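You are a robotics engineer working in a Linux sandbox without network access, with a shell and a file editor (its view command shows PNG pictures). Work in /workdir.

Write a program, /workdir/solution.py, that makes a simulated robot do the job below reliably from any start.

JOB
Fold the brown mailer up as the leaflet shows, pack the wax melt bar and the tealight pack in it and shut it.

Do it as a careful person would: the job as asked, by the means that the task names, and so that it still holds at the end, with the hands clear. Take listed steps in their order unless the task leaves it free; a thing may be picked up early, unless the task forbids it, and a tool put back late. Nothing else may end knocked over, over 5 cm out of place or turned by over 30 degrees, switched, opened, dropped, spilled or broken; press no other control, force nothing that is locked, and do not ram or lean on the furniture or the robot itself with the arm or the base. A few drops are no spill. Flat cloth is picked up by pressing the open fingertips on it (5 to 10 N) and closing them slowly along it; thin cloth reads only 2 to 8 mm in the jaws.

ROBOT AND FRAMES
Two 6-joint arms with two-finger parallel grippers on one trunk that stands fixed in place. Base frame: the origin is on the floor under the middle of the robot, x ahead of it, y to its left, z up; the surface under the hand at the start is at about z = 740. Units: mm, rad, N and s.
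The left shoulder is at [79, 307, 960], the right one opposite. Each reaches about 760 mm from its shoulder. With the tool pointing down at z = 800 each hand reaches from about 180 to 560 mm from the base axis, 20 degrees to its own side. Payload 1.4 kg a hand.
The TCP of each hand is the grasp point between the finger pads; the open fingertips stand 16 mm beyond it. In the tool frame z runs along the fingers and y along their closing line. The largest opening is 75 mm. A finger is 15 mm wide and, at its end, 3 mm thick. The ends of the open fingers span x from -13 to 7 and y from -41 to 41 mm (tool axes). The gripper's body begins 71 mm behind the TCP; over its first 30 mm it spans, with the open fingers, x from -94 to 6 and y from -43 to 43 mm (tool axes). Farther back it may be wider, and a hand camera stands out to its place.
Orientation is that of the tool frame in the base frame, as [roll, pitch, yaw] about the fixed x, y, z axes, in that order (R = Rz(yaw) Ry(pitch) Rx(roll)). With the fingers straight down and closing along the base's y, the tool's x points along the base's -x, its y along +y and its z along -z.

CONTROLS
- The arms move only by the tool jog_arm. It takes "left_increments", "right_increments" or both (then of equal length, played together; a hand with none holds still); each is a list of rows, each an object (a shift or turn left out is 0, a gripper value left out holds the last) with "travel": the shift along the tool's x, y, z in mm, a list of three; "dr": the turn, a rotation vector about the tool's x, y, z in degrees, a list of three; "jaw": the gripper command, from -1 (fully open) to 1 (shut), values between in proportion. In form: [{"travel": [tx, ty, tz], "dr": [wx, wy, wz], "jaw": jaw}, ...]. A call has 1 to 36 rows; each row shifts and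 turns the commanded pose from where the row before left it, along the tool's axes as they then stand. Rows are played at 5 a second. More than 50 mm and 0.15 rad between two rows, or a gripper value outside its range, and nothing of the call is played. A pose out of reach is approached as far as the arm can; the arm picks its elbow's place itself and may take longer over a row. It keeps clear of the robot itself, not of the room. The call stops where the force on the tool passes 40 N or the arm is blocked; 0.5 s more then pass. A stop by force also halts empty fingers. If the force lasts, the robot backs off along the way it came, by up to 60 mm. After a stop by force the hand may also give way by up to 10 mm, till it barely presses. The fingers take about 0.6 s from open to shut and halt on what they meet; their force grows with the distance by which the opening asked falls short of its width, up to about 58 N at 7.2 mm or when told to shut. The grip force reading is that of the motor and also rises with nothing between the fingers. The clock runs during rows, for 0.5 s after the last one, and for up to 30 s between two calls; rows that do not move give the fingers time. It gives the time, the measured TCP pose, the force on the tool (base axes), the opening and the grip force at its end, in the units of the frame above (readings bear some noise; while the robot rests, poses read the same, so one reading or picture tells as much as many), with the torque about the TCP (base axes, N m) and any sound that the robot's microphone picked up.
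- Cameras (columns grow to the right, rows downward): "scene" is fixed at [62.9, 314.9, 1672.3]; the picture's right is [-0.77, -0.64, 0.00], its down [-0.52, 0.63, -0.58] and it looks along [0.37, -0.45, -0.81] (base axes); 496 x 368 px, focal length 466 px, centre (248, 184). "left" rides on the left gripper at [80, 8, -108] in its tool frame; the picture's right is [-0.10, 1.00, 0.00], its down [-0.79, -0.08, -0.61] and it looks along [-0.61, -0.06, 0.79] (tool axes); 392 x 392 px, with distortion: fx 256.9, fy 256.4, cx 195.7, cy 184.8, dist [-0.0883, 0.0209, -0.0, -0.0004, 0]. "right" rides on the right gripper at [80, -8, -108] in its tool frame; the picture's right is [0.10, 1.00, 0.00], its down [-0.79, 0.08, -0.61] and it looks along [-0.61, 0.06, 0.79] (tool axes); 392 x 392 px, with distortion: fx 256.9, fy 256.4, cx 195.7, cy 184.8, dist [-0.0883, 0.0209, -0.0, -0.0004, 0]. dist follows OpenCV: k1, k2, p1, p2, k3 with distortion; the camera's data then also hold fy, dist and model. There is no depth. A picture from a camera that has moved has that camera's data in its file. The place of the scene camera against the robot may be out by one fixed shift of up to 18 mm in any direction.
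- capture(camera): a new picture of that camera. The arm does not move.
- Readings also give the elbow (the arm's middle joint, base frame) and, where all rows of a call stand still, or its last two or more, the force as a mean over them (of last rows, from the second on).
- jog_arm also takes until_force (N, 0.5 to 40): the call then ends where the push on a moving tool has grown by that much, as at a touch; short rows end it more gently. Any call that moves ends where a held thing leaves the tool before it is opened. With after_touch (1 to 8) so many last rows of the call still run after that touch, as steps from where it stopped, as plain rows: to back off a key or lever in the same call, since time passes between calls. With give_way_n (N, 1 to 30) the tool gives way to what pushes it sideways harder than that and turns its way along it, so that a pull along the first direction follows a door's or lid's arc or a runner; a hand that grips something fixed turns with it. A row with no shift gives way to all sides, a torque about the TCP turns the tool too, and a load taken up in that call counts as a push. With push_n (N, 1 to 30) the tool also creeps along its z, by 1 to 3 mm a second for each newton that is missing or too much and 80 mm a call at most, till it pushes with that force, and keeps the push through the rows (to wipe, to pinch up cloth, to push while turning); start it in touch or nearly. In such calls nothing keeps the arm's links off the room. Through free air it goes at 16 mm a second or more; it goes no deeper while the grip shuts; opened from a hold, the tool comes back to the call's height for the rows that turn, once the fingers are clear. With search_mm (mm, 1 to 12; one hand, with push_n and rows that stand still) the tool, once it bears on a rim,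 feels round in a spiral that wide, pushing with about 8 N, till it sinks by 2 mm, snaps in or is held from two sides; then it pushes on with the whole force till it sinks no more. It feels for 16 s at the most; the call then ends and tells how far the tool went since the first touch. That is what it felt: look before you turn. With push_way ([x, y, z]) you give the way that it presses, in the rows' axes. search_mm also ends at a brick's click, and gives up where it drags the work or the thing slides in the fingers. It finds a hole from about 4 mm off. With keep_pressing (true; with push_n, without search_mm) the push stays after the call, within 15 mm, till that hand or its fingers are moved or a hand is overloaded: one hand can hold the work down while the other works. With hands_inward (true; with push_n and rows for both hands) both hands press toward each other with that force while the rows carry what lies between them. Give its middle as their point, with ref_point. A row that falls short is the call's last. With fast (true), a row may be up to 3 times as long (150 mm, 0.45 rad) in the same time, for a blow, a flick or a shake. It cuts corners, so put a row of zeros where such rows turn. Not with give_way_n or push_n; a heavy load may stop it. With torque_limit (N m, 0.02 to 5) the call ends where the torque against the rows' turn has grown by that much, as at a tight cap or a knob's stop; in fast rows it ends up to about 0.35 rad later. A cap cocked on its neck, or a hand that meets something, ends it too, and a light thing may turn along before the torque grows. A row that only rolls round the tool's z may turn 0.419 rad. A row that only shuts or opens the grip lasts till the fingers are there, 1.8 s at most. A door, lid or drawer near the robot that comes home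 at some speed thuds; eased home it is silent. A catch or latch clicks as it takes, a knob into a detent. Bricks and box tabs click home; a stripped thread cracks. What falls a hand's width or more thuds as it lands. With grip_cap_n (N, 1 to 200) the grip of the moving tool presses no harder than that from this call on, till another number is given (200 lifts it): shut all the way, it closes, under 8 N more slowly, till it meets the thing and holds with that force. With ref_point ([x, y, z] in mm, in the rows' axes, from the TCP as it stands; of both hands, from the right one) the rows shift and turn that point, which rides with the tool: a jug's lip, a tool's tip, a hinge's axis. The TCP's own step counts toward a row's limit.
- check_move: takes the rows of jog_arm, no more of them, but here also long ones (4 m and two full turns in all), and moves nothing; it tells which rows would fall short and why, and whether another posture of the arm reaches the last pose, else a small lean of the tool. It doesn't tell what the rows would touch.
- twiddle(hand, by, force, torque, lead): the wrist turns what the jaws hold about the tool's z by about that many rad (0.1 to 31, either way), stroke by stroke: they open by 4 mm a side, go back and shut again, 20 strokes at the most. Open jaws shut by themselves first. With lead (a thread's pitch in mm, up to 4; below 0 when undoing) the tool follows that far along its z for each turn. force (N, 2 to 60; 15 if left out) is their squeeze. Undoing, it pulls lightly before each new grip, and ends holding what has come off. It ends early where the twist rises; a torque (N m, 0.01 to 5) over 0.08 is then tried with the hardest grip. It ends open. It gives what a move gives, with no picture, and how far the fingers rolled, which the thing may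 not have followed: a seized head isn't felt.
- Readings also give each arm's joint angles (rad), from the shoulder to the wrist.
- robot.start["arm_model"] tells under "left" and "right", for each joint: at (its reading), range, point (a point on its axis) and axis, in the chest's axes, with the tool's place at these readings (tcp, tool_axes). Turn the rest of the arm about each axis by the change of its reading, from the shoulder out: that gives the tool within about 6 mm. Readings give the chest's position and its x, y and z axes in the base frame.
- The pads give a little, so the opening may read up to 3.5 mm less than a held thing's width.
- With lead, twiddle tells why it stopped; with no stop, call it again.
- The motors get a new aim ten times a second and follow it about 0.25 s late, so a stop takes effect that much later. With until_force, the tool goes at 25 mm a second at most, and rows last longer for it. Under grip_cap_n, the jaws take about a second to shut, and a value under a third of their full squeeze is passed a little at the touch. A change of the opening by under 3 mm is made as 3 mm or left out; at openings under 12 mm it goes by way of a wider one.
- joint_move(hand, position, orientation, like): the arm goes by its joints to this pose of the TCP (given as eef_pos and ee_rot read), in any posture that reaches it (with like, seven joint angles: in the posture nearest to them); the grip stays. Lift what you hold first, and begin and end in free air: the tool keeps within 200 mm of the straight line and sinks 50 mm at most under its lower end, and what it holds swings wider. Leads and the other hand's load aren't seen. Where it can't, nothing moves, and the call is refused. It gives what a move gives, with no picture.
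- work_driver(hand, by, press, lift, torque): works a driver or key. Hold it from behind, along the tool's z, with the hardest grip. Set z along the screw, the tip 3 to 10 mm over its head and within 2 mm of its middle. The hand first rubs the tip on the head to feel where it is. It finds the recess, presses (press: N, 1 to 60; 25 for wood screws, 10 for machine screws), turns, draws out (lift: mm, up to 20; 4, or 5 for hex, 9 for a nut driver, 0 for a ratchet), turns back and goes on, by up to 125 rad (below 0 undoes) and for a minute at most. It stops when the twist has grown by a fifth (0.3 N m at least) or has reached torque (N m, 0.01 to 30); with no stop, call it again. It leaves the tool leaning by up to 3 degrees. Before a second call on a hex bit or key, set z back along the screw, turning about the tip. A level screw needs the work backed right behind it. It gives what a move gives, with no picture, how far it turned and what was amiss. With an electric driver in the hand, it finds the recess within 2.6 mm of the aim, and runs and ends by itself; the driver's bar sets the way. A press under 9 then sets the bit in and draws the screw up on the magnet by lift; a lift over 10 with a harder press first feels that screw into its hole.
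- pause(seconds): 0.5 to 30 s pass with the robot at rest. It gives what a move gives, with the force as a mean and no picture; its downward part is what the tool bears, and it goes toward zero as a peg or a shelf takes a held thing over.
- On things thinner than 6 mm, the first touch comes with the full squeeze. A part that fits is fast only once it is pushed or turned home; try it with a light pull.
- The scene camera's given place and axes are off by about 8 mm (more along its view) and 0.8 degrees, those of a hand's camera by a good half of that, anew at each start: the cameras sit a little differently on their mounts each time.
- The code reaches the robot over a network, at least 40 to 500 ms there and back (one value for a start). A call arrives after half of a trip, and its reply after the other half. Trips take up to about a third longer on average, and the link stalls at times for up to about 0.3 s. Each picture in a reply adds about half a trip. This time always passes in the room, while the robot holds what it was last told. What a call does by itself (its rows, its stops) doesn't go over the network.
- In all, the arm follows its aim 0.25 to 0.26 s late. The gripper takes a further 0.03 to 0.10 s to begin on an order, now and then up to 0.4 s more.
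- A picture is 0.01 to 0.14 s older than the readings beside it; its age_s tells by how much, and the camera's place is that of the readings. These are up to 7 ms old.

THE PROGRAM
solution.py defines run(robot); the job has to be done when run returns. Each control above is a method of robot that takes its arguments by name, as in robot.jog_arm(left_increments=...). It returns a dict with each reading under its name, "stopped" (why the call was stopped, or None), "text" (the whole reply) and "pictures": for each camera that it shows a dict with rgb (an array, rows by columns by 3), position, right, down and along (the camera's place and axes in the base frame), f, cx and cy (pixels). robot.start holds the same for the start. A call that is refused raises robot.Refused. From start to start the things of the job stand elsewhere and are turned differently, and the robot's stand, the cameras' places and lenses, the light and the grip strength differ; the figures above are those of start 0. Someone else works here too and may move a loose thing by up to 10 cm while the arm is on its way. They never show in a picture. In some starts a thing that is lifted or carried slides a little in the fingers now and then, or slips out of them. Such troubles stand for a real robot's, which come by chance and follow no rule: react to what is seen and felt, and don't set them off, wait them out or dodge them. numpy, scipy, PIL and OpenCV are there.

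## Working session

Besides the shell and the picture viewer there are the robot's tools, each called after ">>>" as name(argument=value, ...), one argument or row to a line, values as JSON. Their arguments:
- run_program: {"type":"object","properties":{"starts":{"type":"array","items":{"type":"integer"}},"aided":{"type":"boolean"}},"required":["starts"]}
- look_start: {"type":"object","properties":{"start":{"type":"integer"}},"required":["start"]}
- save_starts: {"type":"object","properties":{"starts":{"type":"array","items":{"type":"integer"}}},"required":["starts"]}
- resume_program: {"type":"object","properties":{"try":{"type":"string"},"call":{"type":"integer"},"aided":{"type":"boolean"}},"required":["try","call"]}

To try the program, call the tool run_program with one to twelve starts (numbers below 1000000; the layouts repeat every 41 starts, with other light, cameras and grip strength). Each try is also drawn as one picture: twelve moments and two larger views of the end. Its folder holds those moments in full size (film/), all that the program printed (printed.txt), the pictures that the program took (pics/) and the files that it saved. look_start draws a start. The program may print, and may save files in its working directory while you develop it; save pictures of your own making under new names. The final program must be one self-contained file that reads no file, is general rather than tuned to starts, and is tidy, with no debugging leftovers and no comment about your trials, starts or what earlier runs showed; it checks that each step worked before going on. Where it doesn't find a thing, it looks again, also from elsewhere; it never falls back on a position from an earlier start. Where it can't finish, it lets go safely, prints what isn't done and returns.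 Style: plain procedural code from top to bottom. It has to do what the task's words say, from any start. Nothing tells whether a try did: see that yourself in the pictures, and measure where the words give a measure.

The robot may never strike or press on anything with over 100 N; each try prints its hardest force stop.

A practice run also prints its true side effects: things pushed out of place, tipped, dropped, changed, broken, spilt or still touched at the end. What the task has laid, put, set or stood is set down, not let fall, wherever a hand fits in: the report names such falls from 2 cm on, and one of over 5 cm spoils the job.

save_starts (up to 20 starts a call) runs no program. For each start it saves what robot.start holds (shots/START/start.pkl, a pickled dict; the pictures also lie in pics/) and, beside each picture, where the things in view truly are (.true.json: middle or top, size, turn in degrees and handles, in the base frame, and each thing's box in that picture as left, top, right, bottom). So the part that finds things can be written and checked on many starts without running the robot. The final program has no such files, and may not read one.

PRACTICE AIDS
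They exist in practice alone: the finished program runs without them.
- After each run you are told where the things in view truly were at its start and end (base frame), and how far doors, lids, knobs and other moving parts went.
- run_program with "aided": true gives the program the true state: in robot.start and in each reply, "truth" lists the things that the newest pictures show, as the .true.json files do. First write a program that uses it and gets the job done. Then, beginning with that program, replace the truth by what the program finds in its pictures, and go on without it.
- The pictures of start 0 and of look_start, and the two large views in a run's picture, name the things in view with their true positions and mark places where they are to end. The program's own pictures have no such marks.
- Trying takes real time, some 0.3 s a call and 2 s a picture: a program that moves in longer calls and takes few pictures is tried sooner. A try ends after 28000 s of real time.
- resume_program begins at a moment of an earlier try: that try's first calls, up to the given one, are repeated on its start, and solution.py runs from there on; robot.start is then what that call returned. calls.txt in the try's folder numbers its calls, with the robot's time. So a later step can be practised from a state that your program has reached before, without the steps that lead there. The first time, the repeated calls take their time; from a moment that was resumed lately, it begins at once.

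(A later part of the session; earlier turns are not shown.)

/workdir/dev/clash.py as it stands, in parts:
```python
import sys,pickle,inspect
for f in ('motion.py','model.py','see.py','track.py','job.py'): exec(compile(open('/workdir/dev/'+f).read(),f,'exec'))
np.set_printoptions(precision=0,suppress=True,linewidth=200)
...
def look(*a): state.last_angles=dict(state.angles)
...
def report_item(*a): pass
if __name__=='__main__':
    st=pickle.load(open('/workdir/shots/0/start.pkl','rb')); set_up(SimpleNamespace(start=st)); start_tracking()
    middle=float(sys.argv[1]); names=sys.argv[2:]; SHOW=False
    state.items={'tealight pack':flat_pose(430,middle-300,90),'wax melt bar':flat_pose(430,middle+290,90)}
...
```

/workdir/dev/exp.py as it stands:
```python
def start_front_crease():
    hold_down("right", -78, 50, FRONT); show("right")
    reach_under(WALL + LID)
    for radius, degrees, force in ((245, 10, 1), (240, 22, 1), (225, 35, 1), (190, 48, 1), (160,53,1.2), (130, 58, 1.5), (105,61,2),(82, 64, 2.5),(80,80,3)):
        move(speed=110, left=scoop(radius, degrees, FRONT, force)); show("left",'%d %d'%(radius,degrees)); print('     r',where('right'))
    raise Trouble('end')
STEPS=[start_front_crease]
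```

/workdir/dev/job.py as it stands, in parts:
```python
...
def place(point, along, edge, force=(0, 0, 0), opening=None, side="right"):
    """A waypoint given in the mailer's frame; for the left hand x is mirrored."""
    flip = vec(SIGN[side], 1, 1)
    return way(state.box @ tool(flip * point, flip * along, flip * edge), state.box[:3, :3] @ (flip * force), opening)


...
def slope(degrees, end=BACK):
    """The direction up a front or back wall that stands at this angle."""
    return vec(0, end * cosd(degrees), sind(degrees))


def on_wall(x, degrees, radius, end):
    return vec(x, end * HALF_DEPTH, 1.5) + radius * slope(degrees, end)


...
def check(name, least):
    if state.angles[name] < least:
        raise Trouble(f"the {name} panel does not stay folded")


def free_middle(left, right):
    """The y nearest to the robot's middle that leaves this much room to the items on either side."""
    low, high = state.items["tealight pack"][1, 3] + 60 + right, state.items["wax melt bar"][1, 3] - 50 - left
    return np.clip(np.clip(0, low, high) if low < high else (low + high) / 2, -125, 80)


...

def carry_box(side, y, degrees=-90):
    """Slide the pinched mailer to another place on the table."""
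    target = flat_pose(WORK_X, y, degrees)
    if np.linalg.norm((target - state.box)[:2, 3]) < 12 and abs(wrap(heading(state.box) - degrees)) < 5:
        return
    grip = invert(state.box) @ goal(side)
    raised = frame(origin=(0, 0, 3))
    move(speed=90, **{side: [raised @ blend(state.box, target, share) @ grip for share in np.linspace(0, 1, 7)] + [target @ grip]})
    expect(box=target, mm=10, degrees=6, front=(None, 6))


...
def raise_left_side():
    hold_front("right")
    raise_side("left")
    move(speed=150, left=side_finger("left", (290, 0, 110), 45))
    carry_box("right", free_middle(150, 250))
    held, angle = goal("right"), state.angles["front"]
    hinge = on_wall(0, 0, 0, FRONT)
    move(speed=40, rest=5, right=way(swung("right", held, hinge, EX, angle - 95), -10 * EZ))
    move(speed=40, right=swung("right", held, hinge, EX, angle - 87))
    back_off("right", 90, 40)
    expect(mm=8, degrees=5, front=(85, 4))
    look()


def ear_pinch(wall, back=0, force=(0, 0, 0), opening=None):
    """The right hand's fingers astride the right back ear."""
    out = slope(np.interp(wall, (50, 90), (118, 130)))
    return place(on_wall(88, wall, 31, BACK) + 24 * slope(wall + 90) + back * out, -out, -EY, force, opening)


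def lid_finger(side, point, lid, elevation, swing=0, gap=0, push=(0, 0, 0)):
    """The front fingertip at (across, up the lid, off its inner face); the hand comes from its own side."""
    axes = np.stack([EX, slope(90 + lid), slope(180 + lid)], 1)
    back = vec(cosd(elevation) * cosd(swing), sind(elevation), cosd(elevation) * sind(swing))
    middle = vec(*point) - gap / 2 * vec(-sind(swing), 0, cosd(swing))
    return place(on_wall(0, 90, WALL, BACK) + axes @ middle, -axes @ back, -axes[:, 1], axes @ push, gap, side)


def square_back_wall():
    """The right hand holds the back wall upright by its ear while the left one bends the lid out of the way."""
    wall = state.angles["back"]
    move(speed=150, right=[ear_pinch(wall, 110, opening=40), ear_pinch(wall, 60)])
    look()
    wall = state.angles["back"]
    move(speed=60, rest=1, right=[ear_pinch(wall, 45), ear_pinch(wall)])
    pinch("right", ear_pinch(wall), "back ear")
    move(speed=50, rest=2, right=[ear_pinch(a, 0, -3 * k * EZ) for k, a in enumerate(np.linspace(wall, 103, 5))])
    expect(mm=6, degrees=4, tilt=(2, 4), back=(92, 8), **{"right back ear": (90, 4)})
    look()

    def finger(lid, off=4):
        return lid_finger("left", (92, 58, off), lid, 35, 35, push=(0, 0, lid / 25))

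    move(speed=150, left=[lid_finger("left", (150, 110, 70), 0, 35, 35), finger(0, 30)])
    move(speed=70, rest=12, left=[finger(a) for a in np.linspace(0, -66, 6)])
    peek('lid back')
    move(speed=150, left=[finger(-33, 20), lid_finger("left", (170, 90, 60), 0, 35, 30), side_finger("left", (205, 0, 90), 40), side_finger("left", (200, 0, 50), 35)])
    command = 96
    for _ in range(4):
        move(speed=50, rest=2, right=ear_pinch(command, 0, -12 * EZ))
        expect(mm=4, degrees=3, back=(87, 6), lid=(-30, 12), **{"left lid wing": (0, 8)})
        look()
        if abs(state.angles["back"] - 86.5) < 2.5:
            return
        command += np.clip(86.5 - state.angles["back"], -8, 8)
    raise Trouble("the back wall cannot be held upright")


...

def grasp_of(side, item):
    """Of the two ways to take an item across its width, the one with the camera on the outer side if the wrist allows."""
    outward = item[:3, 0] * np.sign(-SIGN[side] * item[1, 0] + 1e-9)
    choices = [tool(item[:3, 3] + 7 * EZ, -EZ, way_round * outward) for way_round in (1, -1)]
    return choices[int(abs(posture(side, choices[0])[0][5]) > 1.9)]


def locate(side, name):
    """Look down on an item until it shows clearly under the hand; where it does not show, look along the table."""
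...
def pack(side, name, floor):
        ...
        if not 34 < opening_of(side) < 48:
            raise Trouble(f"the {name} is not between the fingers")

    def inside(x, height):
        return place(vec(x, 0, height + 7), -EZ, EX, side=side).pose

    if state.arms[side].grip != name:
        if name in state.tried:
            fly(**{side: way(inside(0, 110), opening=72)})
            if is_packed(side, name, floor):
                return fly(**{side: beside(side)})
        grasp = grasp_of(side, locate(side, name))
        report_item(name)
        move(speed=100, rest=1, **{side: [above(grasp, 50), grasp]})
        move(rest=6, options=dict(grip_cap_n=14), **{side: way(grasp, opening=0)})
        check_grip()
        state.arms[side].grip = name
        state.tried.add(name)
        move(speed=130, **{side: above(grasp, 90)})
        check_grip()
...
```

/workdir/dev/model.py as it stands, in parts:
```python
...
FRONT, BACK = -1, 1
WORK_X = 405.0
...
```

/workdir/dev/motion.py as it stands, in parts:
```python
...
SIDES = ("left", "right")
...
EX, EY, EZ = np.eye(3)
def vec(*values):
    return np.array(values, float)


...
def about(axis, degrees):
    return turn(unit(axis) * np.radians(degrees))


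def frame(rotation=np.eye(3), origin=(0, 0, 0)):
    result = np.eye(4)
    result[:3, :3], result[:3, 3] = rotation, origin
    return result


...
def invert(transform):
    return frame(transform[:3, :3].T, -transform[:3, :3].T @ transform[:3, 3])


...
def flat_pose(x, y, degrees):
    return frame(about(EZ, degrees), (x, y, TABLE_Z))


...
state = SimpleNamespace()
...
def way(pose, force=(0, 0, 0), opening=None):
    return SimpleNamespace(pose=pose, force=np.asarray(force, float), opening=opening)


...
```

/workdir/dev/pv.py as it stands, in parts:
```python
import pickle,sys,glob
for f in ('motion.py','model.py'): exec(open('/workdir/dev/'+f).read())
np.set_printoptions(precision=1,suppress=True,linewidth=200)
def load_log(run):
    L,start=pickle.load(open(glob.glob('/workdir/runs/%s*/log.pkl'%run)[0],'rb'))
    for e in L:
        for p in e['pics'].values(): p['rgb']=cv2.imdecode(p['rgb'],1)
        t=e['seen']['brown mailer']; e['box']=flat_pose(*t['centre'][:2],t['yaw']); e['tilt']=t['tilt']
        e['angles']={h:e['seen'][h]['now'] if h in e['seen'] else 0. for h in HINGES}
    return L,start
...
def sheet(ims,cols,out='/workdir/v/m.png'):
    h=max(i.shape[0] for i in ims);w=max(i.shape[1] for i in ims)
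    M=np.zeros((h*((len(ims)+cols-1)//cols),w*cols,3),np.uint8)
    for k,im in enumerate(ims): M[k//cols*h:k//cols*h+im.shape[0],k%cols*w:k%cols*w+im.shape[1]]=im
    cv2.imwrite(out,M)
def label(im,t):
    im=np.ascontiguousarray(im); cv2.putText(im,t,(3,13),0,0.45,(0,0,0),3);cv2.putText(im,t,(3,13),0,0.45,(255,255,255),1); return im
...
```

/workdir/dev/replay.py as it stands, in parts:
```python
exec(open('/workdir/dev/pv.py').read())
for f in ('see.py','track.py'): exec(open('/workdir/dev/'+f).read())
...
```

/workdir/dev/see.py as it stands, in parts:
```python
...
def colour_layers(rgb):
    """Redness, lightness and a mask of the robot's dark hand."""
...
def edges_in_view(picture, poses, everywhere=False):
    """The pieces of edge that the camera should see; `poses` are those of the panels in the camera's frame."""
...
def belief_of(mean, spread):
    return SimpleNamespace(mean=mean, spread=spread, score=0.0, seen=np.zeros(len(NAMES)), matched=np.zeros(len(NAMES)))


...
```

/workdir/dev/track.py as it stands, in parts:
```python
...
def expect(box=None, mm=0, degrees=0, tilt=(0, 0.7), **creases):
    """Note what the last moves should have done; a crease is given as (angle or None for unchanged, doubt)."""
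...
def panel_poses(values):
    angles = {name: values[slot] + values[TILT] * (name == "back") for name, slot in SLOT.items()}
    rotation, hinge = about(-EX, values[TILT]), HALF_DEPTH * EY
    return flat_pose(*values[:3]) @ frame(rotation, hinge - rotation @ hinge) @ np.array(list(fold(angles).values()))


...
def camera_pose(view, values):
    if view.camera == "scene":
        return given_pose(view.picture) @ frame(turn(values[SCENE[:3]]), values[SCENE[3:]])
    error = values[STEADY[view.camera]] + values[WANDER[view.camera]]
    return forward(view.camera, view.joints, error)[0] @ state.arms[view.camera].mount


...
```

```bash
cd /workdir/dev; sed -i 's/SHOW=False$/SHOW=False; s=survey/' clash.py; python3 clash.py -110 pack raise_left close | cut -c1-150 | grep -v 'finger-[lr] \(inner\|front ear\|back ear\|top\)'; ./B
```

```text
raise_left_side
   [377, 362]  r:finger-front 0@1/6
   [377, 366]  r:finger-front 0@4/4
   [379, 283]  r:finger-front 0@8/8
   [382]  r:finger-front 0@4/12
   [383]  r:finger-front 0@3/4
   [384, 49, 45]  r:finger-front 1@1/3
close_left_side
IK left miss 0 lean 11 [0.21, 1.33, 0.42, 1.39, 0.74, -0.22]
   [489, 419]  l:finger-l lid wing 0@4/34
   [489, 421]  l:finger-l lid wing 1@4/19
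close_right_side
pack_tealights
   [590, 580]  r:finger-back 9@1/3
   [590, 582]  r:finger-lid 12@1/7
pack_wax
   [594, 565]  l:finger-l lid wing 0@7/9,body-l lid wing 0@7/9
   [594, 566]  l:finger-l lid wing 10@1/7,body-l lid wing 2@1/7
   [594, 570]  l:body-l lid wing 12@1/5
   [594, 580]  l:finger-lid 12@1/3
```

```bash
cd /workdir/dev; python3 - <<'P'
j=open('job.py').read()
j=j.replace('carry_box("right", free_middle(150, 250))','carry_box("right", free_middle(180, 250))')
j=j.replace('''def grasp_of(side, item):''','''def leaning(pose):
    """The grip on an item: a little off its middle, and leaning the way of the camera."""
    return pose @ frame(about(EY, -14), (10, 0, 0))


def grasp_of(side, item):''')
j=j.replace("return place(vec(x, 0, height + 7), -EZ, EX, side=side).pose","return leaning(place(vec(x, 0, height + 7), -EZ, EX, side=side).pose)").replace("grasp = grasp_of(side, locate(side, name))","grasp = leaning(grasp_of(side, locate(side, name)))").replace("way(inside(0, 110), opening=72)","way(inside(25, 110), opening=72)")
open('job.py','w').write(j)
P
python3 clash.py -110 pack | cut -c1-150 ; ./B
```

```text
pack_tealights
   [595, 585]  r:finger-back 9@1/3
   [595, 587]  r:finger-front 11@1/7
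pack_wax
   [599, 585]  l:finger-lid 11@1/3
```

>>> run_program(
  starts=[35,1,8,12],
  aided=true,
)

```text
start 35: the program ran to its end; ended at 562 s after 247 calls; force stops 1, the hardest at 40 N; side effects: order box right back ear is still touched; picture: runs/089_start35/film.png
truly, at the start (base frame, mm): brown mailer middle [486.0, 11.0, 741.0], turned -92.0 degrees; wax melt bar middle [470.0, 294.0, 749.0], turned -107.0 degrees; brown mailer inside top [490.0, 10.0, 743.0], turned -92.0 degrees; tealight pack middle [482.0, -339.0, 749.0], turned -95.0 degrees; brown mailer left front ear middle [407.0, 120.0, 741.0], turned to -0.0 degrees (shut 90.0, open 0.0); brown mailer front wall middle [403.0, 13.0, 741.0], turned to 0.0 degrees (shut 90.0, open 0.0); brown mailer left outer wall middle [489.0, 130.0, 741.0], turned to -0.0 degrees (shut 90.0, open 0.0); brown mailer left wall top middle [490.0, 165.0, 741.0], turned to -0.0 degrees (shut 90.0, open 0.0); brown mailer left inner wall middle [491.0, 199.0, 741.0], turned to -0.0 degrees (shut 90.0, open 0.0); brown mailer right front ear middle [401.0, -95.0, 741.0], turned to -0.0 degrees (shut 90.0, open 0.0); brown mailer left back ear middle [570.0, 116.0, 741.0], turned to 0.0 degrees (shut 90.0, open 0.0); brown mailer back wall middle [569.0, 8.0, 741.0], turned to -0.0 degrees (shut 90.0, open 0.0); brown mailer right outer wall middle [482.0, -109.0, 741.0], turned to -0.0 degrees (shut 90.0, open 0.0); brown mailer right wall top middle [481.0, -144.0, 741.0], turned to -0.0 degrees (shut 90.0, open 0.0); brown mailer right back ear middle [564.0, -99.0, 741.0], turned to 0.0 degrees (shut 90.0, open 0.0); brown mailer right inner wall middle [480.0, -178.0,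 741.0], turned to -0.0 degrees (shut 90.0, open 0.0)
truly, at the end (base frame, mm): brown mailer middle [424.0, 9.0, 742.0], turned -107.0 degrees; wax melt bar middle [475.0, 259.0, 749.0], turned -108.0 degrees; tealight pack middle [482.0, -339.0, 749.0], turned -95.0 degrees; brown mailer right back ear middle [439.0, -84.0, 778.0], turned to 91.2 degrees (shut 90.0, open 0.0); brown mailer left inner wall middle [471.0, 163.0, 811.0], turned to 1.1 degrees (shut 90.0, open 0.0); brown mailer right front ear middle [369.0, -64.0, 773.0], turned to 87.1 degrees (shut 90.0, open 0.0); brown mailer right outer wall middle [389.0, -105.0, 742.0], turned to 0.5 degrees (shut 90.0, open 0.0); brown mailer left wall top middle [464.0, 140.0, 787.0], turned to 1.1 degrees (shut 90.0, open 0.0); brown mailer right lid wing middle [484.0, -114.0, 846.0], turned to 0.3 degrees (shut 90.0, open 0.0); brown mailer right wall top middle [379.0, -139.0, 742.0], turned to -0.1 degrees (shut 90.0, open 0.0); brown mailer back wall middle [484.0, -9.0, 771.0], turned to 68.8 degrees (shut 90.0, open 0.0); brown mailer left outer wall middle [457.0, 116.0, 763.0], turned to 43.2 degrees (shut 90.0, open 0.0); brown mailer left front ear middle [420.0, 102.0, 774.0], turned to 83.9 degrees (shut 90.0, open 0.0); brown mailer right inner wall middle [369.0, -171.0, 742.0], turned to 0.1 degrees (shut 90.0, open 0.0); brown mailer lid middle [514.0, -18.0, 846.0], turned to -1.6 degrees (shut 90.0, open 0.0); brown mailer front wall middle [372.0, 25.0, 773.0], turned to 85.0 degrees (shut 90.0, open 0.0)
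truly, parts that move: brown mailer left front ear turns from 90 (shut) to 0 (open) degrees: -0 at the start, -21.4 to 143.2 on the way, 83.9 at the end; brown mailer front wall turns from 90 (shut) to 0 (open) degrees: 0 at the start, 0 to 144.2 on the way, 85 at the end; brown mailer left outer wall turns from 90 (shut) to 0 (open) degrees: -0 at the start, -0 to 88.9 on the way, 43.2 at the end; brown mailer left wall top turns from 90 (shut) to 0 (open) degrees: -0 at the start, -0.1 to 7.5 on the way, 1.1 at the end; brown mailer left inner wall turns from 90 (shut) to 0 (open) degrees: -0 at the start, -0.1 to 6.7 on the way, 1.1 at the end; brown mailer right front ear turns from 90 (shut) to 0 (open) degrees: -0 at the start, -21.4 to 148.7 on the way, 87.1 at the end; brown mailer left back ear turns from 90 (shut) to 0 (open) degrees: 0 at the start, -0.8 to 136 on the way, 79.5 at the end; brown mailer back wall turns from 90 (shut) to 0 (open) degrees: -0 at the start, -0 to 100.4 on the way, 68.8 at the end
crease_flap: a move was stopped: stopped in row 7 (right hand): the force on the to
close_left_side: the back wall cannot be held upright
close_left_side: the back wall cannot be held upright

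start 1: the program ran to its end; ended at 516 s after 238 calls; force stops 0; side effects: order box right back ear is still touched; picture: runs/089_start1/film.png
truly, at the start (base frame, mm): brown mailer middle [310.0, -194.0, 741.0], turned -85.0 degrees; wax melt bar middle [412.0, 173.0, 749.0], turned -110.0 degrees; brown mailer inside top [314.0, -194.0, 743.0], turned -85.0 degrees; tealight pack middle [425.0, -410.0, 749.0], turned -106.0 degrees; brown mailer right wall top middle [323.0, -348.0, 741.0], turned to -0.0 degrees (shut 90.0, open 0.0); brown mailer right outer wall middle [320.0, -314.0, 741.0], turned to -0.0 degrees (shut 90.0, open 0.0); brown mailer right inner wall middle [325.0, -382.0, 741.0], turned to -0.0 degrees (shut 90.0, open 0.0); brown mailer right back ear middle [400.0, -295.0, 741.0], turned to 0.0 degrees (shut 90.0, open 0.0); brown mailer right front ear middle [238.0, -308.0, 741.0], turned to -0.0 degrees (shut 90.0, open 0.0); brown mailer right lid wing middle [482.0, -281.0, 741.0], turned to 0.0 degrees (shut 90.0, open 0.0); brown mailer back wall middle [393.0, -188.0, 741.0], turned to -0.0 degrees (shut 90.0, open 0.0); brown mailer front wall middle [228.0, -201.0, 741.0], turned to 0.0 degrees (shut 90.0, open 0.0); lavender pane middle [553.0, 370.0, 807.0], turned -90.0 degrees; brown mailer lid middle [474.0, -181.0, 741.0], turned to -0.0 degrees (shut 90.0, open 0.0); heather pane middle [553.0, 495.0, 807.0], turned -90.0 degrees; brown mailer left back ear middle [383.0, -80.0, 741.0], turned to 0.0 degrees (shut 90.0, open 0.0)
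truly, at the end (base frame, mm): brown mailer middle [432.0, -43.0, 742.0], turned -109.0 degrees; wax melt bar middle [414.0, 170.0, 749.0], turned -109.0 degrees; brown mailer inside top [435.0, -45.0, 743.0], turned -109.0 degrees; tealight pack middle [452.0, -419.0, 749.0], turned -130.0 degrees; brown mailer right back ear middle [441.0, -136.0, 777.0], turned to 91.0 degrees (shut 90.0, open 0.0); brown mailer left inner wall middle [485.0, 108.0, 812.0], turned to 1.1 degrees (shut 90.0, open 0.0); brown mailer right front ear middle [372.0, -114.0, 774.0], turned to 86.4 degrees (shut 90.0, open 0.0); brown mailer right outer wall middle [392.0, -157.0, 742.0], turned to 0.3 degrees (shut 90.0, open 0.0); brown mailer left wall top middle [477.0, 85.0, 788.0], turned to 1.1 degrees (shut 90.0, open 0.0); brown mailer right lid wing middle [484.0, -168.0, 847.0], turned to 0.4 degrees (shut 90.0, open 0.0); brown mailer back wall middle [490.0, -64.0, 772.0], turned to 70.5 degrees (shut 90.0, open 0.0); brown mailer right wall top middle [380.0, -190.0, 742.0], turned to -0.0 degrees (shut 90.0, open 0.0); brown mailer left outer wall middle [468.0, 62.0, 764.0], turned to 43.6 degrees (shut 90.0, open 0.0); brown mailer left front ear middle [430.0, 51.0, 774.0], turned to 80.3 degrees (shut 90.0, open 0.0); brown mailer lid middle [518.0, -74.0, 847.0], turned to -2.7 degrees (shut 90.0, open 0.0); brown mailer right inner wall middle [369.0, -222.0, 742.0], turned to 0.1 degrees (shut 90.0, open 0.0)
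truly, parts that move: brown mailer right wall top turns from 90 (shut) to 0 (open) degrees: -0 at the start, -0.1 to -0 on the way, -0 at the end; brown mailer right outer wall turns from 90 (shut) to 0 (open) degrees: -0 at the start, -0 to 8 on the way, 0.3 at the end; brown mailer right inner wall turns from 90 (shut) to 0 (open) degrees: -0 at the start, -0 to 0.1 on the way, 0.1 at the end; brown mailer right back ear turns from 90 (shut) to 0 (open) degrees: 0 at the start, -4.5 to 140.3 on the way, 91 at the end; brown mailer right front ear turns from 90 (shut) to 0 (open) degrees: -0 at the start, -14.1 to 147.2 on the way, 86.4 at the end; brown mailer right lid wing turns from 90 (shut) to 0 (open) degrees: 0 at the start, 0 to 0.4 on the way, 0.4 at the end; brown mailer back wall turns from 90 (shut) to 0 (open) degrees: -0 at the start, -0 to 103.6 on the way, 70.5 at the end; brown mailer front wall turns from 90 (shut) to 0 (open) degrees: 0 at the start, 0 to 141.7 on the way, 83.6 at the end
close_left_side: the back wall cannot be held upright
close_left_side: the back wall cannot be held upright

start 8: the program ran to its end; ended at 468 s after 231 calls; force stops 0; side effects: order box right back ear is still touched; order box does not stay where it was left; picture: runs/089_start8/film.png
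truly, at the start (base frame, mm): brown mailer middle [450.0, 124.0, 741.0], turned -66.0 degrees; wax melt bar middle [454.0, 403.0, 749.0], turned -87.0 degrees; brown mailer inside top [454.0, 125.0, 743.0], turned -66.0 degrees; tealight pack middle [427.0, -265.0, 749.0], turned -88.0 degrees; brown mailer right front ear middle [419.0, -8.0, 741.0], turned to -0.0 degrees (shut 90.0, open 0.0); brown mailer front wall middle [375.0, 90.0, 741.0], turned to 0.0 degrees (shut 90.0, open 0.0); brown mailer right outer wall middle [499.0, 14.0, 741.0], turned to -0.0 degrees (shut 90.0, open 0.0); brown mailer right wall top middle [513.0, -18.0, 741.0], turned to -0.0 degrees (shut 90.0, open 0.0); brown mailer left front ear middle [332.0, 189.0, 741.0], turned to -0.0 degrees (shut 90.0, open 0.0); brown mailer right inner wall middle [527.0, -49.0, 741.0], turned to -0.0 degrees (shut 90.0, open 0.0); brown mailer left outer wall middle [402.0, 233.0, 741.0], turned to -0.0 degrees (shut 90.0, open 0.0); brown mailer right back ear middle [568.0, 58.0, 741.0], turned to 0.0 degrees (shut 90.0, open 0.0); brown mailer left inner wall middle [374.0, 296.0, 741.0], turned to -0.0 degrees (shut 90.0, open 0.0); brown mailer back wall middle [526.0, 157.0, 741.0], turned to -0.0 degrees (shut 90.0, open 0.0); brown mailer left wall top middle [387.0, 265.0, 741.0], turned to -0.0 degrees (shut 90.0, open 0.0); brown mailer left back ear middle [481.0, 255.0, 741.0], turned to 0.0 degrees (shut 90.0, open 0.0)
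truly, at the end (base frame, mm): brown mailer middle [444.0, 60.0, 743.0], turned -116.0 degrees; wax melt bar middle [454.0, 403.0, 749.0], turned -87.0 degrees; tealight pack middle [427.0, -265.0, 749.0], turned -88.0 degrees; brown mailer right back ear middle [444.0, -34.0, 777.0], turned to 91.7 degrees (shut 90.0, open 0.0); brown mailer left inner wall middle [511.0, 198.0, 821.0], turned to 5.2 degrees (shut 90.0, open 0.0); brown mailer right front ear middle [378.0, -5.0, 773.0], turned to 84.7 degrees (shut 90.0, open 0.0); brown mailer right outer wall middle [392.0, -48.0, 742.0], turned to 1.3 degrees (shut 90.0, open 0.0); brown mailer left wall top middle [503.0, 181.0, 793.0], turned to 7.2 degrees (shut 90.0, open 0.0); brown mailer right lid wing middle [481.0, -72.0, 847.0], turned to 0.1 degrees (shut 90.0, open 0.0); brown mailer right wall top middle [377.0, -80.0, 742.0], turned to 0.0 degrees (shut 90.0, open 0.0); brown mailer back wall middle [500.0, 32.0, 773.0], turned to 70.5 degrees (shut 90.0, open 0.0); brown mailer left outer wall middle [493.0, 159.0, 768.0], turned to 43.7 degrees (shut 90.0, open 0.0); brown mailer left front ear middle [454.0, 151.0, 777.0], turned to 85.7 degrees (shut 90.0, open 0.0); brown mailer lid middle [525.0, 18.0, 849.0], turned to -1.5 degrees (shut 90.0, open 0.0); brown mailer right inner wall middle [362.0, -110.0, 742.0], turned to -0.0 degrees (shut 90.0, open 0.0); brown mailer front wall middle [395.0, 83.0, 775.0], turned to 85.4 degrees (shut 90.0, open 0.0)
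truly, parts that move: brown mailer right front ear turns from 90 (shut) to 0 (open) degrees: -0 at the start, -24.3 to 144.8 on the way, 84.7 at the end; brown mailer front wall turns from 90 (shut) to 0 (open) degrees: 0 at the start, 0 to 145.4 on the way, 85.4 at the end; brown mailer right outer wall turns from 90 (shut) to 0 (open) degrees: -0 at the start, -0 to 8.5 on the way, 1.3 at the end; brown mailer right wall top turns from 90 (shut) to 0 (open) degrees: -0 at the start, -0 to -0 on the way, 0 at the end; brown mailer left front ear turns from 90 (shut) to 0 (open) degrees: -0 at the start, -24.3 to 146.1 on the way, 85.7 at the end; brown mailer right inner wall turns from 90 (shut) to 0 (open) degrees: -0 at the start, -0 to -0 on the way, -0 at the end; brown mailer left outer wall turns from 90 (shut) to 0 (open) degrees: -0 at the start, -0 to 90.6 on the way, 43.7 at the end; brown mailer right back ear turns from 90 (shut) to 0 (open) degrees: 0 at the start, -1.2 to 144.7 on the way, 91.7 at the end
close_left_side: the back wall cannot be held upright
close_left_side: the back wall cannot be held upright

start 12: the program ran to its end; ended at 559 s after 261 calls; force stops 0; side effects: order box right back ear is still touched; picture: runs/089_start12/film.png
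truly, at the start (base frame, mm): brown mailer middle [361.0, -154.0, 741.0], turned -60.0 degrees; wax melt bar middle [349.0, 264.0, 749.0], turned -127.0 degrees; brown mailer inside top [364.0, -152.0, 743.0], turned -60.0 degrees; tealight pack middle [375.0, -413.0, 749.0], turned -87.0 degrees; brown mailer left inner wall middle [268.0, 10.0, 741.0], turned to -0.0 degrees (shut 90.0, open 0.0); brown mailer left wall top middle [285.0, -19.0, 741.0], turned to -0.0 degrees (shut 90.0, open 0.0); brown mailer left outer wall middle [302.0, -50.0, 741.0], turned to -0.0 degrees (shut 90.0, open 0.0); brown mailer left back ear middle [379.0, -20.0, 741.0], turned to 0.0 degrees (shut 90.0, open 0.0); brown mailer left front ear middle [237.0, -101.0, 741.0], turned to -0.0 degrees (shut 90.0, open 0.0); brown mailer right front ear middle [343.0, -288.0, 741.0], turned to -0.0 degrees (shut 90.0, open 0.0); brown mailer front wall middle [289.0, -195.0, 741.0], turned to 0.0 degrees (shut 90.0, open 0.0); brown mailer left lid wing middle [454.0, 14.0, 741.0], turned to 0.0 degrees (shut 90.0, open 0.0); brown mailer right outer wall middle [420.0, -259.0, 741.0], turned to -0.0 degrees (shut 90.0, open 0.0); brown mailer right wall top middle [437.0, -289.0, 741.0], turned to -0.0 degrees (shut 90.0, open 0.0); brown mailer right inner wall middle [454.0, -318.0, 741.0], turned to -0.0 degrees (shut 90.0, open 0.0); brown mailer back wall middle [433.0, -113.0, 741.0], turned to -0.0 degrees (shut 90.0, open 0.0)
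truly, at the end (base frame, mm): brown mailer middle [455.0, 25.0, 742.0], turned -118.0 degrees; brown mailer inside top [458.0, 23.0, 743.0], turned -118.0 degrees; tealight pack middle [375.0, -413.0, 749.0], turned -87.0 degrees; brown mailer right back ear middle [449.0, -68.0, 777.0], turned to 90.7 degrees (shut 90.0, open 0.0); brown mailer right front ear middle [386.0, -35.0, 774.0], turned to 87.7 degrees (shut 90.0, open 0.0); brown mailer left inner wall middle [531.0, 166.0, 812.0], turned to 1.1 degrees (shut 90.0, open 0.0); brown mailer right outer wall middle [397.0, -81.0, 742.0], turned to 0.6 degrees (shut 90.0, open 0.0); brown mailer left wall top middle [520.0, 145.0, 787.0], turned to 1.0 degrees (shut 90.0, open 0.0); brown mailer right lid wing middle [485.0, -105.0, 848.0], turned to 1.1 degrees (shut 90.0, open 0.0); brown mailer right wall top middle [381.0, -111.0, 742.0], turned to 0.1 degrees (shut 90.0, open 0.0); brown mailer back wall middle [509.0, -4.0, 772.0], turned to 71.7 degrees (shut 90.0, open 0.0); brown mailer left outer wall middle [508.0, 123.0, 764.0], turned to 43.2 degrees (shut 90.0, open 0.0); brown mailer left front ear middle [468.0, 118.0, 774.0], turned to 82.2 degrees (shut 90.0, open 0.0); brown mailer right inner wall middle [365.0, -141.0, 742.0], turned to -0.1 degrees (shut 90.0, open 0.0); brown mailer lid middle [533.0, -18.0, 848.0], turned to -2.3 degrees (shut 90.0, open 0.0); brown mailer front wall middle [407.0, 51.0, 773.0], turned to 84.2 degrees (shut 90.0, open 0.0)
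truly, parts that move: brown mailer left inner wall turns from 90 (shut) to 0 (open) degrees: -0 at the start, -0 to 6.7 on the way, 1.1 at the end; brown mailer left wall top turns from 90 (shut) to 0 (open) degrees: -0 at the start, -0 to 7.4 on the way, 1 at the end; brown mailer left outer wall turns from 90 (shut) to 0 (open) degrees: -0 at the start, -0 to 90.7 on the way, 43.2 at the end; brown mailer left back ear turns from 90 (shut) to 0 (open) degrees: 0 at the start, -5 to 139.2 on the way, 81.3 at the end; brown mailer left front ear turns from 90 (shut) to 0 (open) degrees: -0 at the start, -17.5 to 140.6 on the way, 82.2 at the end; brown mailer right front ear turns from 90 (shut) to 0 (open) degrees: -0 at the start, -17.5 to 149.4 on the way, 87.7 at the end; brown mailer front wall turns from 90 (shut) to 0 (open) degrees: 0 at the start, 0 to 142.8 on the way, 84.2 at the end; brown mailer left lid wing turns from 90 (shut) to 0 (open) degrees: 0 at the start, -21.9 to 0 on the way, -12.5 at the end
raise_back_wall: the back panel does not stay folded
close_left_side: the back wall cannot be held upright
close_left_side: the back wall cannot be held upright
```

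```bash
cd /workdir/runs; sed -n '/^raise_left_side/,$p' 089_start12/dev.txt | cut -c1-130 | head -24; echo; sed -n '/^raise_left_side/,$p' 089_start8/dev.txt | cut -c1-130 | head -16; echo; sed -n '/^start_front/,/^turn_m/p' 089_start12/dev.txt | cut -c1-130; echo; sed -n '1,/^start_front/p' 089_start35/dev.txt | cut -c1-130; grep -h '|' 089*/dev.txt | cut -c1-130 | head -20
```

```text
raise_left_side 398 c189
    .tipped [409 -39 y-90 t8] ro=8
  L23 c197 q0.51 [409 -40 y-91] lo=46 ro=1
  L24 c205 q0.52 [407 2 y-89] lo=44
close_left_side 427 c205
  L25 c208 q0.51 [407 2 y-89] 
  L26 c213 q0.62 [412 8 y-94] back=65 rbe=87
IK left miss 1 lean 14 [0.18, 1.33, 0.42, 1.39, 0.76, -0.28]
    .lid back [418 11 y-98] llw=-22 lid=-7 rbe=84
  L27 c219 q0.55 [419 11 y-98] lid=-2 rbe=88
  L28 c222 q0.59 [421 12 y-100] rbe=91
  L29 c225 q0.59 [425 14 y-102] 
  L30 c228 q0.59 [427 15 y-103] 
TROUBLE the back wall cannot be held upright
  L31 c238 q0.35* [429 17 y-105] back=57 llw=-9 rbe=76 | rbe~89
close_left_side 487 c238
  L32 c241 q0.55 [429 17 y-105]  | rbe~90
  L33 c246 q0.51 [438 22 y-109 t1] back=70 rbe=87
IK left miss 0 lean 10 [0.24, 1.24, 0.42, 1.31, 0.83, -0.65]
IK left miss 1 lean 22 [0.23, 1.27, 0.42, 1.24, 0.82, -0.48]
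IK left miss 1 lean 33 [0.21, 1.31, 0.42, 1.18, 0.79, -0.31]
    .lid back [449 24 y-115] llw=-12 rbe=82
  L34 c252 q0.49 [449 24 y-115] rbe=86
  L35 c255 q0.53 [450 24 y-116 t1] rbe=91

raise_left_side 314 c160
    .tipped [406 40 y-89 t8] ro=8
  L20 c168 q0.50 [408 38 y-91] li=6 lo=46 lt=8 ro=1
  L21 c175 q0.50 [409 40 y-90] front=86
close_left_side 339 c175
  L22 c178 q0.43 [409 40 y-90] 
  L23 c183 q0.42 [407 44 y-94] back=62 rbe=89
IK left miss 2 lean 9 [0.15, 1.29, 0.42, 1.5, 0.89, -0.4]
IK left miss 5 lean 20 [0.12, 1.33, 0.42, 1.5, 0.77, -0.5]
    .lid back [410 45 y-96] llw=-8 lid=-5
  L24 c189 q0.46 [411 46 y-96 t1] lo=44 lid=-2 | back~79 lid~-27
  L25 c192 q0.47 [414 47 y-98 t1] rbe=91 | back~83 lid~-32
  L26 c195 q0.52 [417 49 y-101 t1]  | back~80 lid~-27
  L27 c198 q0.58 [421 50 y-103 t2] back=64 | d[3 -6 0]
TROUBLE the back wall cannot be held upright
  L28 c208 q0.39* [427 54 y-107] back=53 llw=-1 rbe=85

start_front_crease 102 c57
    .peak [406 -141 y5 t77] back=20 front=77 lid=5
  L6 c69 q0.62 [401 -97 y3 t6] back=6 front=30 lid=-0
raise_front_wall 130 c69
    .peak [401 -97 y3] front=143 lfe=-18 rfe=-18
  L7 c84 q0.69 [401 -96 y3 t7] front=84 lfe=-5 rfe=-5
raise_back_wall 158 c84
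  L8 c91 q0.66 [401 -97 y3] 
    .peak [402 -99 y2] back=98
  L9 c103 q0.55 [402 -99 y2] back=50 | back~42 lid~15
TROUBLE the back panel does not stay folded
  L10 c113 q0.58* [402 -99 y2]  | back~43 lid~10
raise_back_wall 204 c113
  L11 c120 q0.41 [402 -99 y2]  | lid~6
    .peak [402 -99 y2] back=106 flap=59 lid=-8
  L12 c132 q0.55 [402 -99 y2] back=57 lid=-1
turn_mailer 264 c132

survey 0 c0
  L0 c4 q0.76* [486 11 y-92] 
crease_flap 7 c4
  L1 c10 q0.66 [379 -40 y-62] 
STOP stopped in row 7 (right hand): the force on the tool passed its limit at 40 N (the readings are from after the stop); the com
TROUBLE a move was stopped: stopped in row 7 (right hand): the force on the tool passed its limit at 40 N (the readings are from a
  L2 c25 q0.62* [370 -64 y-40] 
crease_flap 51 c25
  L3 c31 q0.57 [400 -74 y2] 
  L4 c34 q0.68 [400 -74 y2] 
  L5 c54 q0.71 [400 -74 y2] back=7
    .peak [401 -73 y2 t7] flap=121
  L6 c72 q0.67 [401 -73 y2] flap=68
start_front_crease 158 c72
  L0 c4 q0.71* [310 -194 y-85]  | d[7 1 -0]
  L1 c10 q0.62 [329 -183 y-70]  | d[3 -6 1]
  L0 c4 q0.78* [361 -154 y-60]  | d[7 2 -1]
  L9 c103 q0.55 [402 -99 y2] back=50 | back~42 lid~15
  L10 c113 q0.58* [402 -99 y2]  | back~43 lid~10
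  L11 c120 q0.41 [402 -99 y2]  | lid~6
  L22 c189 q0.60 [409 -38 y-90] lbe=82 | lt~-7
  L31 c238 q0.35* [429 17 y-105] back=57 llw=-9 rbe=76 | rbe~89
  L32 c241 q0.55 [429 17 y-105]  | rbe~90
  L8 c99 q0.71 [399 -68 y1 t8] front=85 lfe=-8 rfe=-8 | lfe~0 rfe~2
  L9 c106 q0.59 [399 -68 y1]  | lfe~0 rfe~2
  L10 c118 q0.56 [400 -70 y1] back=52 lid=-1 | lfe~0 rfe~2
  L11 c122 q0.44 [400 -70 y1]  | lfe~0
  L7 c84 q0.70 [415 -18 y7 t9] front=85 lfe=-9 rfe=-9 | lfe~-0 rfe~1
  L8 c91 q0.56 [415 -19 y6]  | lfe~-0 rfe~0
  L9 c103 q0.51 [416 -21 y6] back=53 lid=-1 | lfe~-0 rfe~-1
  L10 c107 q0.37 [416 -21 y6]  | lfe~-0
  L11 c116 q0.46 [404 49 y-62] back=45 front=83 | lfe~-3
  L24 c189 q0.46 [411 46 y-96 t1] lo=44 lid=-2 | back~79 lid~-27
  L25 c192 q0.47 [414 47 y-98 t1] rbe=91 | back~83 lid~-32
```

```bash
cd /workdir/dev; python3 - <<'P'
j=open('job.py').read()
j=j.replace('''    out = slope(np.interp(wall, (50, 90), (118, 130)))
    return place(on_wall(88, wall, 31, BACK) + 24 * slope(wall + 90) + back * out, -out, -EY, force, opening)''','''    point = on_wall(88, wall, 34, BACK) + 22 * slope(wall + 90) + back * slope(wall + 65)
    return place(point, -slope(wall + 54), -EY, force, opening)''')
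j=j.replace("def carry_box(side, y, degrees=-90):","def carry_box(side, y, degrees=-90, x=WORK_X):").replace("target = flat_pose(WORK_X, y, degrees)","target = flat_pose(x, y, degrees)").replace('carry_box("right", free_middle(180, 250))','carry_box("right", free_middle(180, 250), x=WORK_X - 20)')
j=j.replace("np.linspace(wall, 103, 5)","np.linspace(wall, 94, 5)").replace("back=(92, 8)","back=(88, 8)").replace('lid_finger("left", (92, 58, off)','lid_finger("left", (84, 58, off)').replace("    command = 96\n","    command = 92\n")
j=j.replace("""    expect(mm=6, degrees=4, tilt=(2, 4), back=(88, 8), **{"right back ear": (90, 4)})
    look()
""","""    expect(mm=6, degrees=4, tilt=(1, 3), back=(88, 8), **{"right back ear": (90, 4)})
    look()
    check("back", 75)
""")
open('job.py','w').write(j)
P
python3 clash.py -110 close_left | cut -c1-150 | head -12; echo > exp.py; ./X 089_start8 raise_left_side
```

```text
close_left_side
   [490, 409]  r:body-flap 8@7/8
   [490, 410, 58]  r:finger-r back ear 1@1/5,body-flap 8@1/5
   [490, 411]  r:finger-r back ear 1@2/19,body-flap 8@1/19,camera-table 12@17/19
   [490, 419]  l:finger-flap 13@13/13
IK left miss 0 lean 7 [0.29, 1.34, 0.42, 1.38, 0.73, -0.16]
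   [490, 420]  l:finger-l lid wing 0@9/34
   [490, 422]  l:finger-l lid wing 0@4/20
   [490, 425]  r:finger-r front ear 1@1/4,body-r front ear 13@1/4
   [491, 483, 447]  l:finger-l inner 0@7/8,body-l inner 0@7/8
   [491, 483, 448]  l:finger-l inner 0@1/7,body-l inner 0@7/7
   [491, 483, 449]  l:finger-l inner 0@3/11,body-l inner 0@5/11
resume 089_start8 call 160
```

>>> resume_program(
  try="089_start8",
  call=160,
  aided=true,
)

```text
start 8: the program ran to its end; ended at 709 s after 179 calls; force stops 0; side effects: order box flap is still touched; picture: runs/090_start8/film.png
truly, at the start (base frame, mm): brown mailer middle [450.0, 124.0, 741.0], turned -66.0 degrees; wax melt bar middle [454.0, 403.0, 749.0], turned -87.0 degrees; brown mailer inside top [454.0, 125.0, 743.0], turned -66.0 degrees; tealight pack middle [427.0, -265.0, 749.0], turned -88.0 degrees; brown mailer right front ear middle [419.0, -8.0, 741.0], turned to -0.0 degrees (shut 90.0, open 0.0); brown mailer front wall middle [375.0, 90.0, 741.0], turned to 0.0 degrees (shut 90.0, open 0.0); brown mailer right outer wall middle [499.0, 14.0, 741.0], turned to -0.0 degrees (shut 90.0, open 0.0); brown mailer right wall top middle [513.0, -18.0, 741.0], turned to -0.0 degrees (shut 90.0, open 0.0); brown mailer left front ear middle [332.0, 189.0, 741.0], turned to -0.0 degrees (shut 90.0, open 0.0); brown mailer right inner wall middle [527.0, -49.0, 741.0], turned to -0.0 degrees (shut 90.0, open 0.0); brown mailer left outer wall middle [402.0, 233.0, 741.0], turned to -0.0 degrees (shut 90.0, open 0.0); brown mailer right back ear middle [568.0, 58.0, 741.0], turned to 0.0 degrees (shut 90.0, open 0.0); brown mailer left inner wall middle [374.0, 296.0, 741.0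], turned to -0.0 degrees (shut 90.0, open 0.0); brown mailer back wall middle [526.0, 157.0, 741.0], turned to -0.0 degrees (shut 90.0, open 0.0); brown mailer left wall top middle [387.0, 265.0, 741.0], turned to -0.0 degrees (shut 90.0, open 0.0); brown mailer left back ear middle [481.0, 255.0, 741.0], turned to 0.0 degrees (shut 90.0, open 0.0)
truly, at the end (base frame, mm): brown mailer middle [489.0, 60.0, 742.0], turned -138.0 degrees; brown mailer tuck flap middle [443.0, 112.0, 811.0], turned to 48.9 degrees (shut 90.0, open 0.0); brown mailer front wall middle [455.0, 99.0, 773.0], turned to 89.6 degrees (shut 90.0, open 0.0); brown mailer lid middle [490.0, 59.0, 816.0], turned to 75.5 degrees (shut 90.0, open 0.0); brown mailer left wall top middle [552.0, 118.0, 804.0], turned to 95.0 degrees (shut 90.0, open 0.0); brown mailer left lid wing middle [565.0, 125.0, 822.0], turned to -16.1 degrees (shut 90.0, open 0.0); brown mailer left outer wall middle [555.0, 120.0, 773.0], turned to 89.5 degrees (shut 90.0, open 0.0); brown mailer right wall top middle [426.0, 3.0, 804.0], turned to 95.1 degrees (shut 90.0, open 0.0); brown mailer right inner wall middle [429.0, 6.0, 773.0], turned to 84.3 degrees (shut 90.0, open 0.0); brown mailer right lid wing middle [418.0, -9.0, 822.0], turned to -15.2 degrees (shut 90.0, open 0.0); brown mailer right outer wall middle [424.0, 1.0, 773.0], turned to 89.6 degrees (shut 90.0, open 0.0); brown mailer back wall middle [524.0, 23.0, 773.0], turned to 91.2 degrees (shut 90.0, open 0.0); mailer leaflet middle [861.0, 86.0, 873.0], turned -78.0 degrees
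truly, parts that move: brown mailer right front ear turns from 90 (shut) to 0 (open) degrees: -0 at the start, -24.3 to 144.8 on the way, 89.4 at the end; brown mailer front wall turns from 90 (shut) to 0 (open) degrees: 0 at the start, 0 to 145.4 on the way, 89.6 at the end; brown mailer right outer wall turns from 90 (shut) to 0 (open) degrees: -0 at the start, -0 to 90.4 on the way, 89.6 at the end; brown mailer right wall top turns from 90 (shut) to 0 (open) degrees: -0 at the start, -4.7 to 99.2 on the way, 95.1 at the end; brown mailer left front ear turns from 90 (shut) to 0 (open) degrees: -0 at the start, -24.3 to 146.1 on the way, 89.5 at the end; brown mailer right inner wall turns from 90 (shut) to 0 (open) degrees: -0 at the start, -4.6 to 110.8 on the way, 84.3 at the end; brown mailer left outer wall turns from 90 (shut) to 0 (open) degrees: -0 at the start, -0 to 90.4 on the way, 89.5 at the end; brown mailer right back ear turns from 90 (shut) to 0 (open) degrees: 0 at the start, -1.2 to 144.7 on the way, 89.5 at the end
shut_lid: a move was stopped: stopped in row 1 (left hand): the arm was blocked 
shut_lid: a move was stopped: stopped in row 1 (left hand): the arm was blocked
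```

```bash
cd /workdir/runs; cat $(ls -d 09* | tail -1)/dev.txt | cut -c1-130
```

```text
raise_left_side 314 c160
    .tipped [406 40 y-89 t8] back=46 flap=61 front=82 lbe=77 lfe=86 rbe=85 rfe=85 ro=8
  L0 c168 q0.54 [407 38 y-91] lo=45 ro=1
  L1 c176 q0.55 [388 44 y-89] front=85
close_left_side 340 c176
  L2 c179 q0.46 [388 44 y-89] 
  L3 c184 q0.54 [392 48 y-91 t1] back=93 lbe=88 rbe=88 | lbe~80
IK left miss 0 lean 14 [0.13, 1.31, 0.48, 1.5, 0.81, -0.33]
    .lid back [427 55 y-112 t1] llw=-5 lo=40 rbe=68 rfe=79
  L4 c191 q0.60* [427 54 y-112] lid=-18 rbe=72 | rbe~88
  L5 c194 q0.63 [427 54 y-112] back=85 rbe=91
    .rolled [425 53 y-110] lbe=90 lfe=90 li=59 llw=-1 lo=90 lt=96
SOUND heard: click
    .seated 16 -1 [424 53 y-110] front=88 li=98 lt=82 rbe=93
close_right_side 431 c228
  L6 c236 q0.43 [422 55 y-111 t2] back=87 rbe=85 | d[10 -4 -1]
    .tipped [423 58 y-111 t8] 
  L7 c244 q0.48 [426 58 y-111] rbe=90 rfe=85 ro=46
    .rolled [427 59 y-111] rfe=90 ri=54 ro=90 rt=99
SOUND heard: click
    .seated 12 -1 [426 59 y-111] ri=100 rt=80
pack_tealights 500 c272
  item [ 426. -268.] 93 d [-1. -3.] 1
  L8 c281 q0.30* [431 61 y-112] back=89 flap=59 | d[9 -3 0]
down r goal [10.  0.  7.] err [-4.1  2.3  7.5] felt [-1.7  0.7 -6.8] [435 60 y-111 t2] lid=-21
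  packed 0.84 [-12.3  14.3]
pack_wax 551 c287
  item [460. 400.] 93 d [ 6. -3.] 0
  L9 c295 q0.37 [443 59 y-115] flap=56 lid=-18 | d[2 -6 -1]
down l goal [-10.   0.  26.] err [4.  0.1 6.3] felt [-0.1  0.2 -5.7] [443 59 y-115 t2] lid=-22
  packed 0.97 [11.4  6. ]
crease_wings 579 c301
IK left miss 1 lean 25 [-0.04, 1.33, 0.42, 1.5, 0.38, -1.4]
  L10 c306 q0.37* [447 55 y-112] flap=52 lid=-19 | d[15 -3 -2]
IK left miss 4 lean 28 [-0.04, 1.35, 0.42, 1.5, 0.29, -1.69]
IK left miss 4 lean 24 [0.02, 1.38, 0.42, 1.5, 0.28, -1.67]
IK left miss 4 lean 24 [0.02, 1.38, 0.42, 1.5, 0.28, -1.67]
    .wing [432 65 y-122 t1] lid=-14 rlw=12
    .wing [470 97 y-140 t2] lid=-4 rlw=61
    .wing [460 68 y-136] lid=-10 rlw=14
  L11 c316 q0.63* [460 69 y-136] lid=-13 rlw=22 | rlw~15
fold_wings 617 c316
IK left miss 20 lean 46 [0.09, 1.29, 0.42, 1.5, 0.52, -2.02]
IK left miss 8 lean 44 [0.13, 1.3, 0.42, 1.5, 0.53, -2.02]
IK left miss 2 lean 43 [0.15, 1.31, 0.42, 1.5, 0.53, -2.02]
IK left miss 2 lean 42 [0.16, 1.32, 0.42, 1.5, 0.53, -2.02]
IK left miss 5 lean 42 [0.18, 1.32, 0.42, 1.5, 0.53, -2.02]
    .in [460 104 y-141] back=91 lid=-9 rlw=30
IK left miss 13 lean 42 [0.19, 1.32, 0.42, 1.5, 0.55, -2.02]
IK left miss 11 lean 43 [0.2, 1.32, 0.42, 1.5, 0.56, -2.02]
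IK left miss 7 lean 44 [0.21, 1.32, 0.42, 1.5, 0.56, -2.02]
    .clamped [478 52 y-120] flap=5 llw=2 lid=22
IK left miss 12 lean 41 [0.19, 1.33, 0.42, 1.5, 0.54, -2.02]
IK left miss 11 lean 42 [0.18, 1.32, 0.42, 1.5, 0.55, -2.02]
IK left miss 22 lean 47 [0.06, 1.27, 0.42, 1.5, 0.52, -2.02]
  L12 c324 q0.21* [446 82 y-140] flap=30 lid=3 ri=98 | d[7 -2 -1] | flap~55 llw~105 rlw~109
shut_lid 656 c324
IK left miss 8 lean 46 [0.03, 1.16, 0.42, 1.5, 0.71, -2.02]
  L13 c329 q0.20* [468 98 y-136] flap=35 | d[11 -4 -1] | llw~99 rlw~105
    .lid up [468 98 y-136] flap=58 lid=25 rlw=28
IK left miss 13 lean 53 [0.26, 1.17, 0.42, 1.5, 0.72, -1.13]
IK left miss 8 lean 30 [0.26, 1.17, 0.42, 1.5, 0.85, -0.68]
IK left miss 3 lean 23 [0.26, 1.18, 0.42, 1.5, 0.92, -0.46]
IK left miss 4 lean 23 [0.26, 1.19, 0.42, 1.5, 0.99, -0.31]
IK left miss 10 lean 24 [0.27, 1.2, 0.42, 1.5, 1.03, -0.24]
IK left miss 15 lean 25 [0.27, 1.21, 0.42, 1.5, 1.07, -0.21]
IK left miss 18 lean 31 [0.25, 1.23, 0.42, 1.5, 1.0, -0.36]
IK left miss 21 lean 31 [0.26, 1.25, 0.42, 1.5, 1.03, -0.36]
STOP right hand out of reach, approached as far as the arm can: row 20 (row 20: the arm would meet the other arm; short by 5.0 mm 
STOP left hand out of reach, approached as far as the arm can: row 1 (row 1: the arm would meet the other arm; short by 12.0 mm an
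    .tucked [489 60 y-138] flap=53 li=84 llw=-16 lt=95 lid=75 ri=84 rlw=-15 rt=95
IK left miss 22 lean 31 [0.26, 1.26, 0.42, 1.5, 1.04, -0.35]
IK left miss 22 lean 31 [0.26, 1.26, 0.42, 1.5, 1.04, -0.35]
STOP right hand out of reach, approached as far as the arm can: row 1 (row 1: the arm would meet the other arm; short by 5.0 mm an
STOP left hand out of reach, approached as far as the arm can: row 1 (row 1: the arm would meet the other arm; short by 10.0 mm an
STOP stopped in row 1 (left hand): the arm was blocked (arm near the other arm); the commanded pose is now the measured one
TROUBLE a move was stopped: stopped in row 1 (left hand): the arm was blocked (arm near the other arm); the commanded pose is now 
STOP left hand out of reach, approached as far as the arm can: row 1 (row 1: the arm would meet the other arm; short by 3.0 mm and
STOP stopped in row 1 (left hand): the arm was blocked (arm near the other arm); the commanded pose is now the measured one
TROUBLE a move was stopped: stopped in row 1 (left hand): the arm was blocked (arm near the other arm); the commanded pose is now 
```

```bash
cd /workdir/dev; cat > lv.py <<'P'
exec(open('/workdir/dev/pv.py').read())
for f in ('see.py','track.py'): exec(open('/workdir/dev/'+f).read())
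def report(*a): pass
def get(run):
    L,arms=pickle.load(open(glob.glob('/workdir/runs/%s*/log.pkl'%run)[0],'rb')); state.arms=arms; return L
def load(e):
    vs=[]
    for v in e['views']:
        p=dict(v['picture']); p['rgb']=cv2.imdecode(p['rgb'],1); vs.append(SimpleNamespace(camera=v['camera'],picture=p,joints=v['joints'],layers=colour_layers(p['rgb'])))
    for s in SIDES: state.arms[s].mount=e['mounts'][s]
    state.belief=belief_of(e['prior'][0],np.float64(e['prior'][1])+1e-7*np.eye(62)); state.locked=e['locked']; state.last_angles=e['last']; return vs
def draw(view,values,s=1):
    e=edges_in_view(view.picture,invert(camera_pose(view,values))@panel_poses(values)); im=view.picture['rgb'][:,:,::-1].copy()
    for p,k in zip(e.spot,e.kind): cv2.circle(im,(int(p[0]+.5),int(p[1]+.5)),1,((0,255,0),(255,0,0),(255,0,255))[k],-1)
    im=im if view.camera!='scene' else im[:,52:444]
    return cv2.resize(im,None,fx=s,fy=s,interpolation=cv2.INTER_AREA)
if __name__=='__main__':
    L=get(sys.argv[1]); ims=[]
    for k in sys.argv[2:]:
        e=L[int(k)]
        ims+=[label(draw(v,e['mean'],.8),'%s %s'%(k,v.camera)) for v in load(e)[:2]]
    sheet(ims,4)
P
python3 lv.py 090 6 8 9 10
```

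```text
(no output)
```

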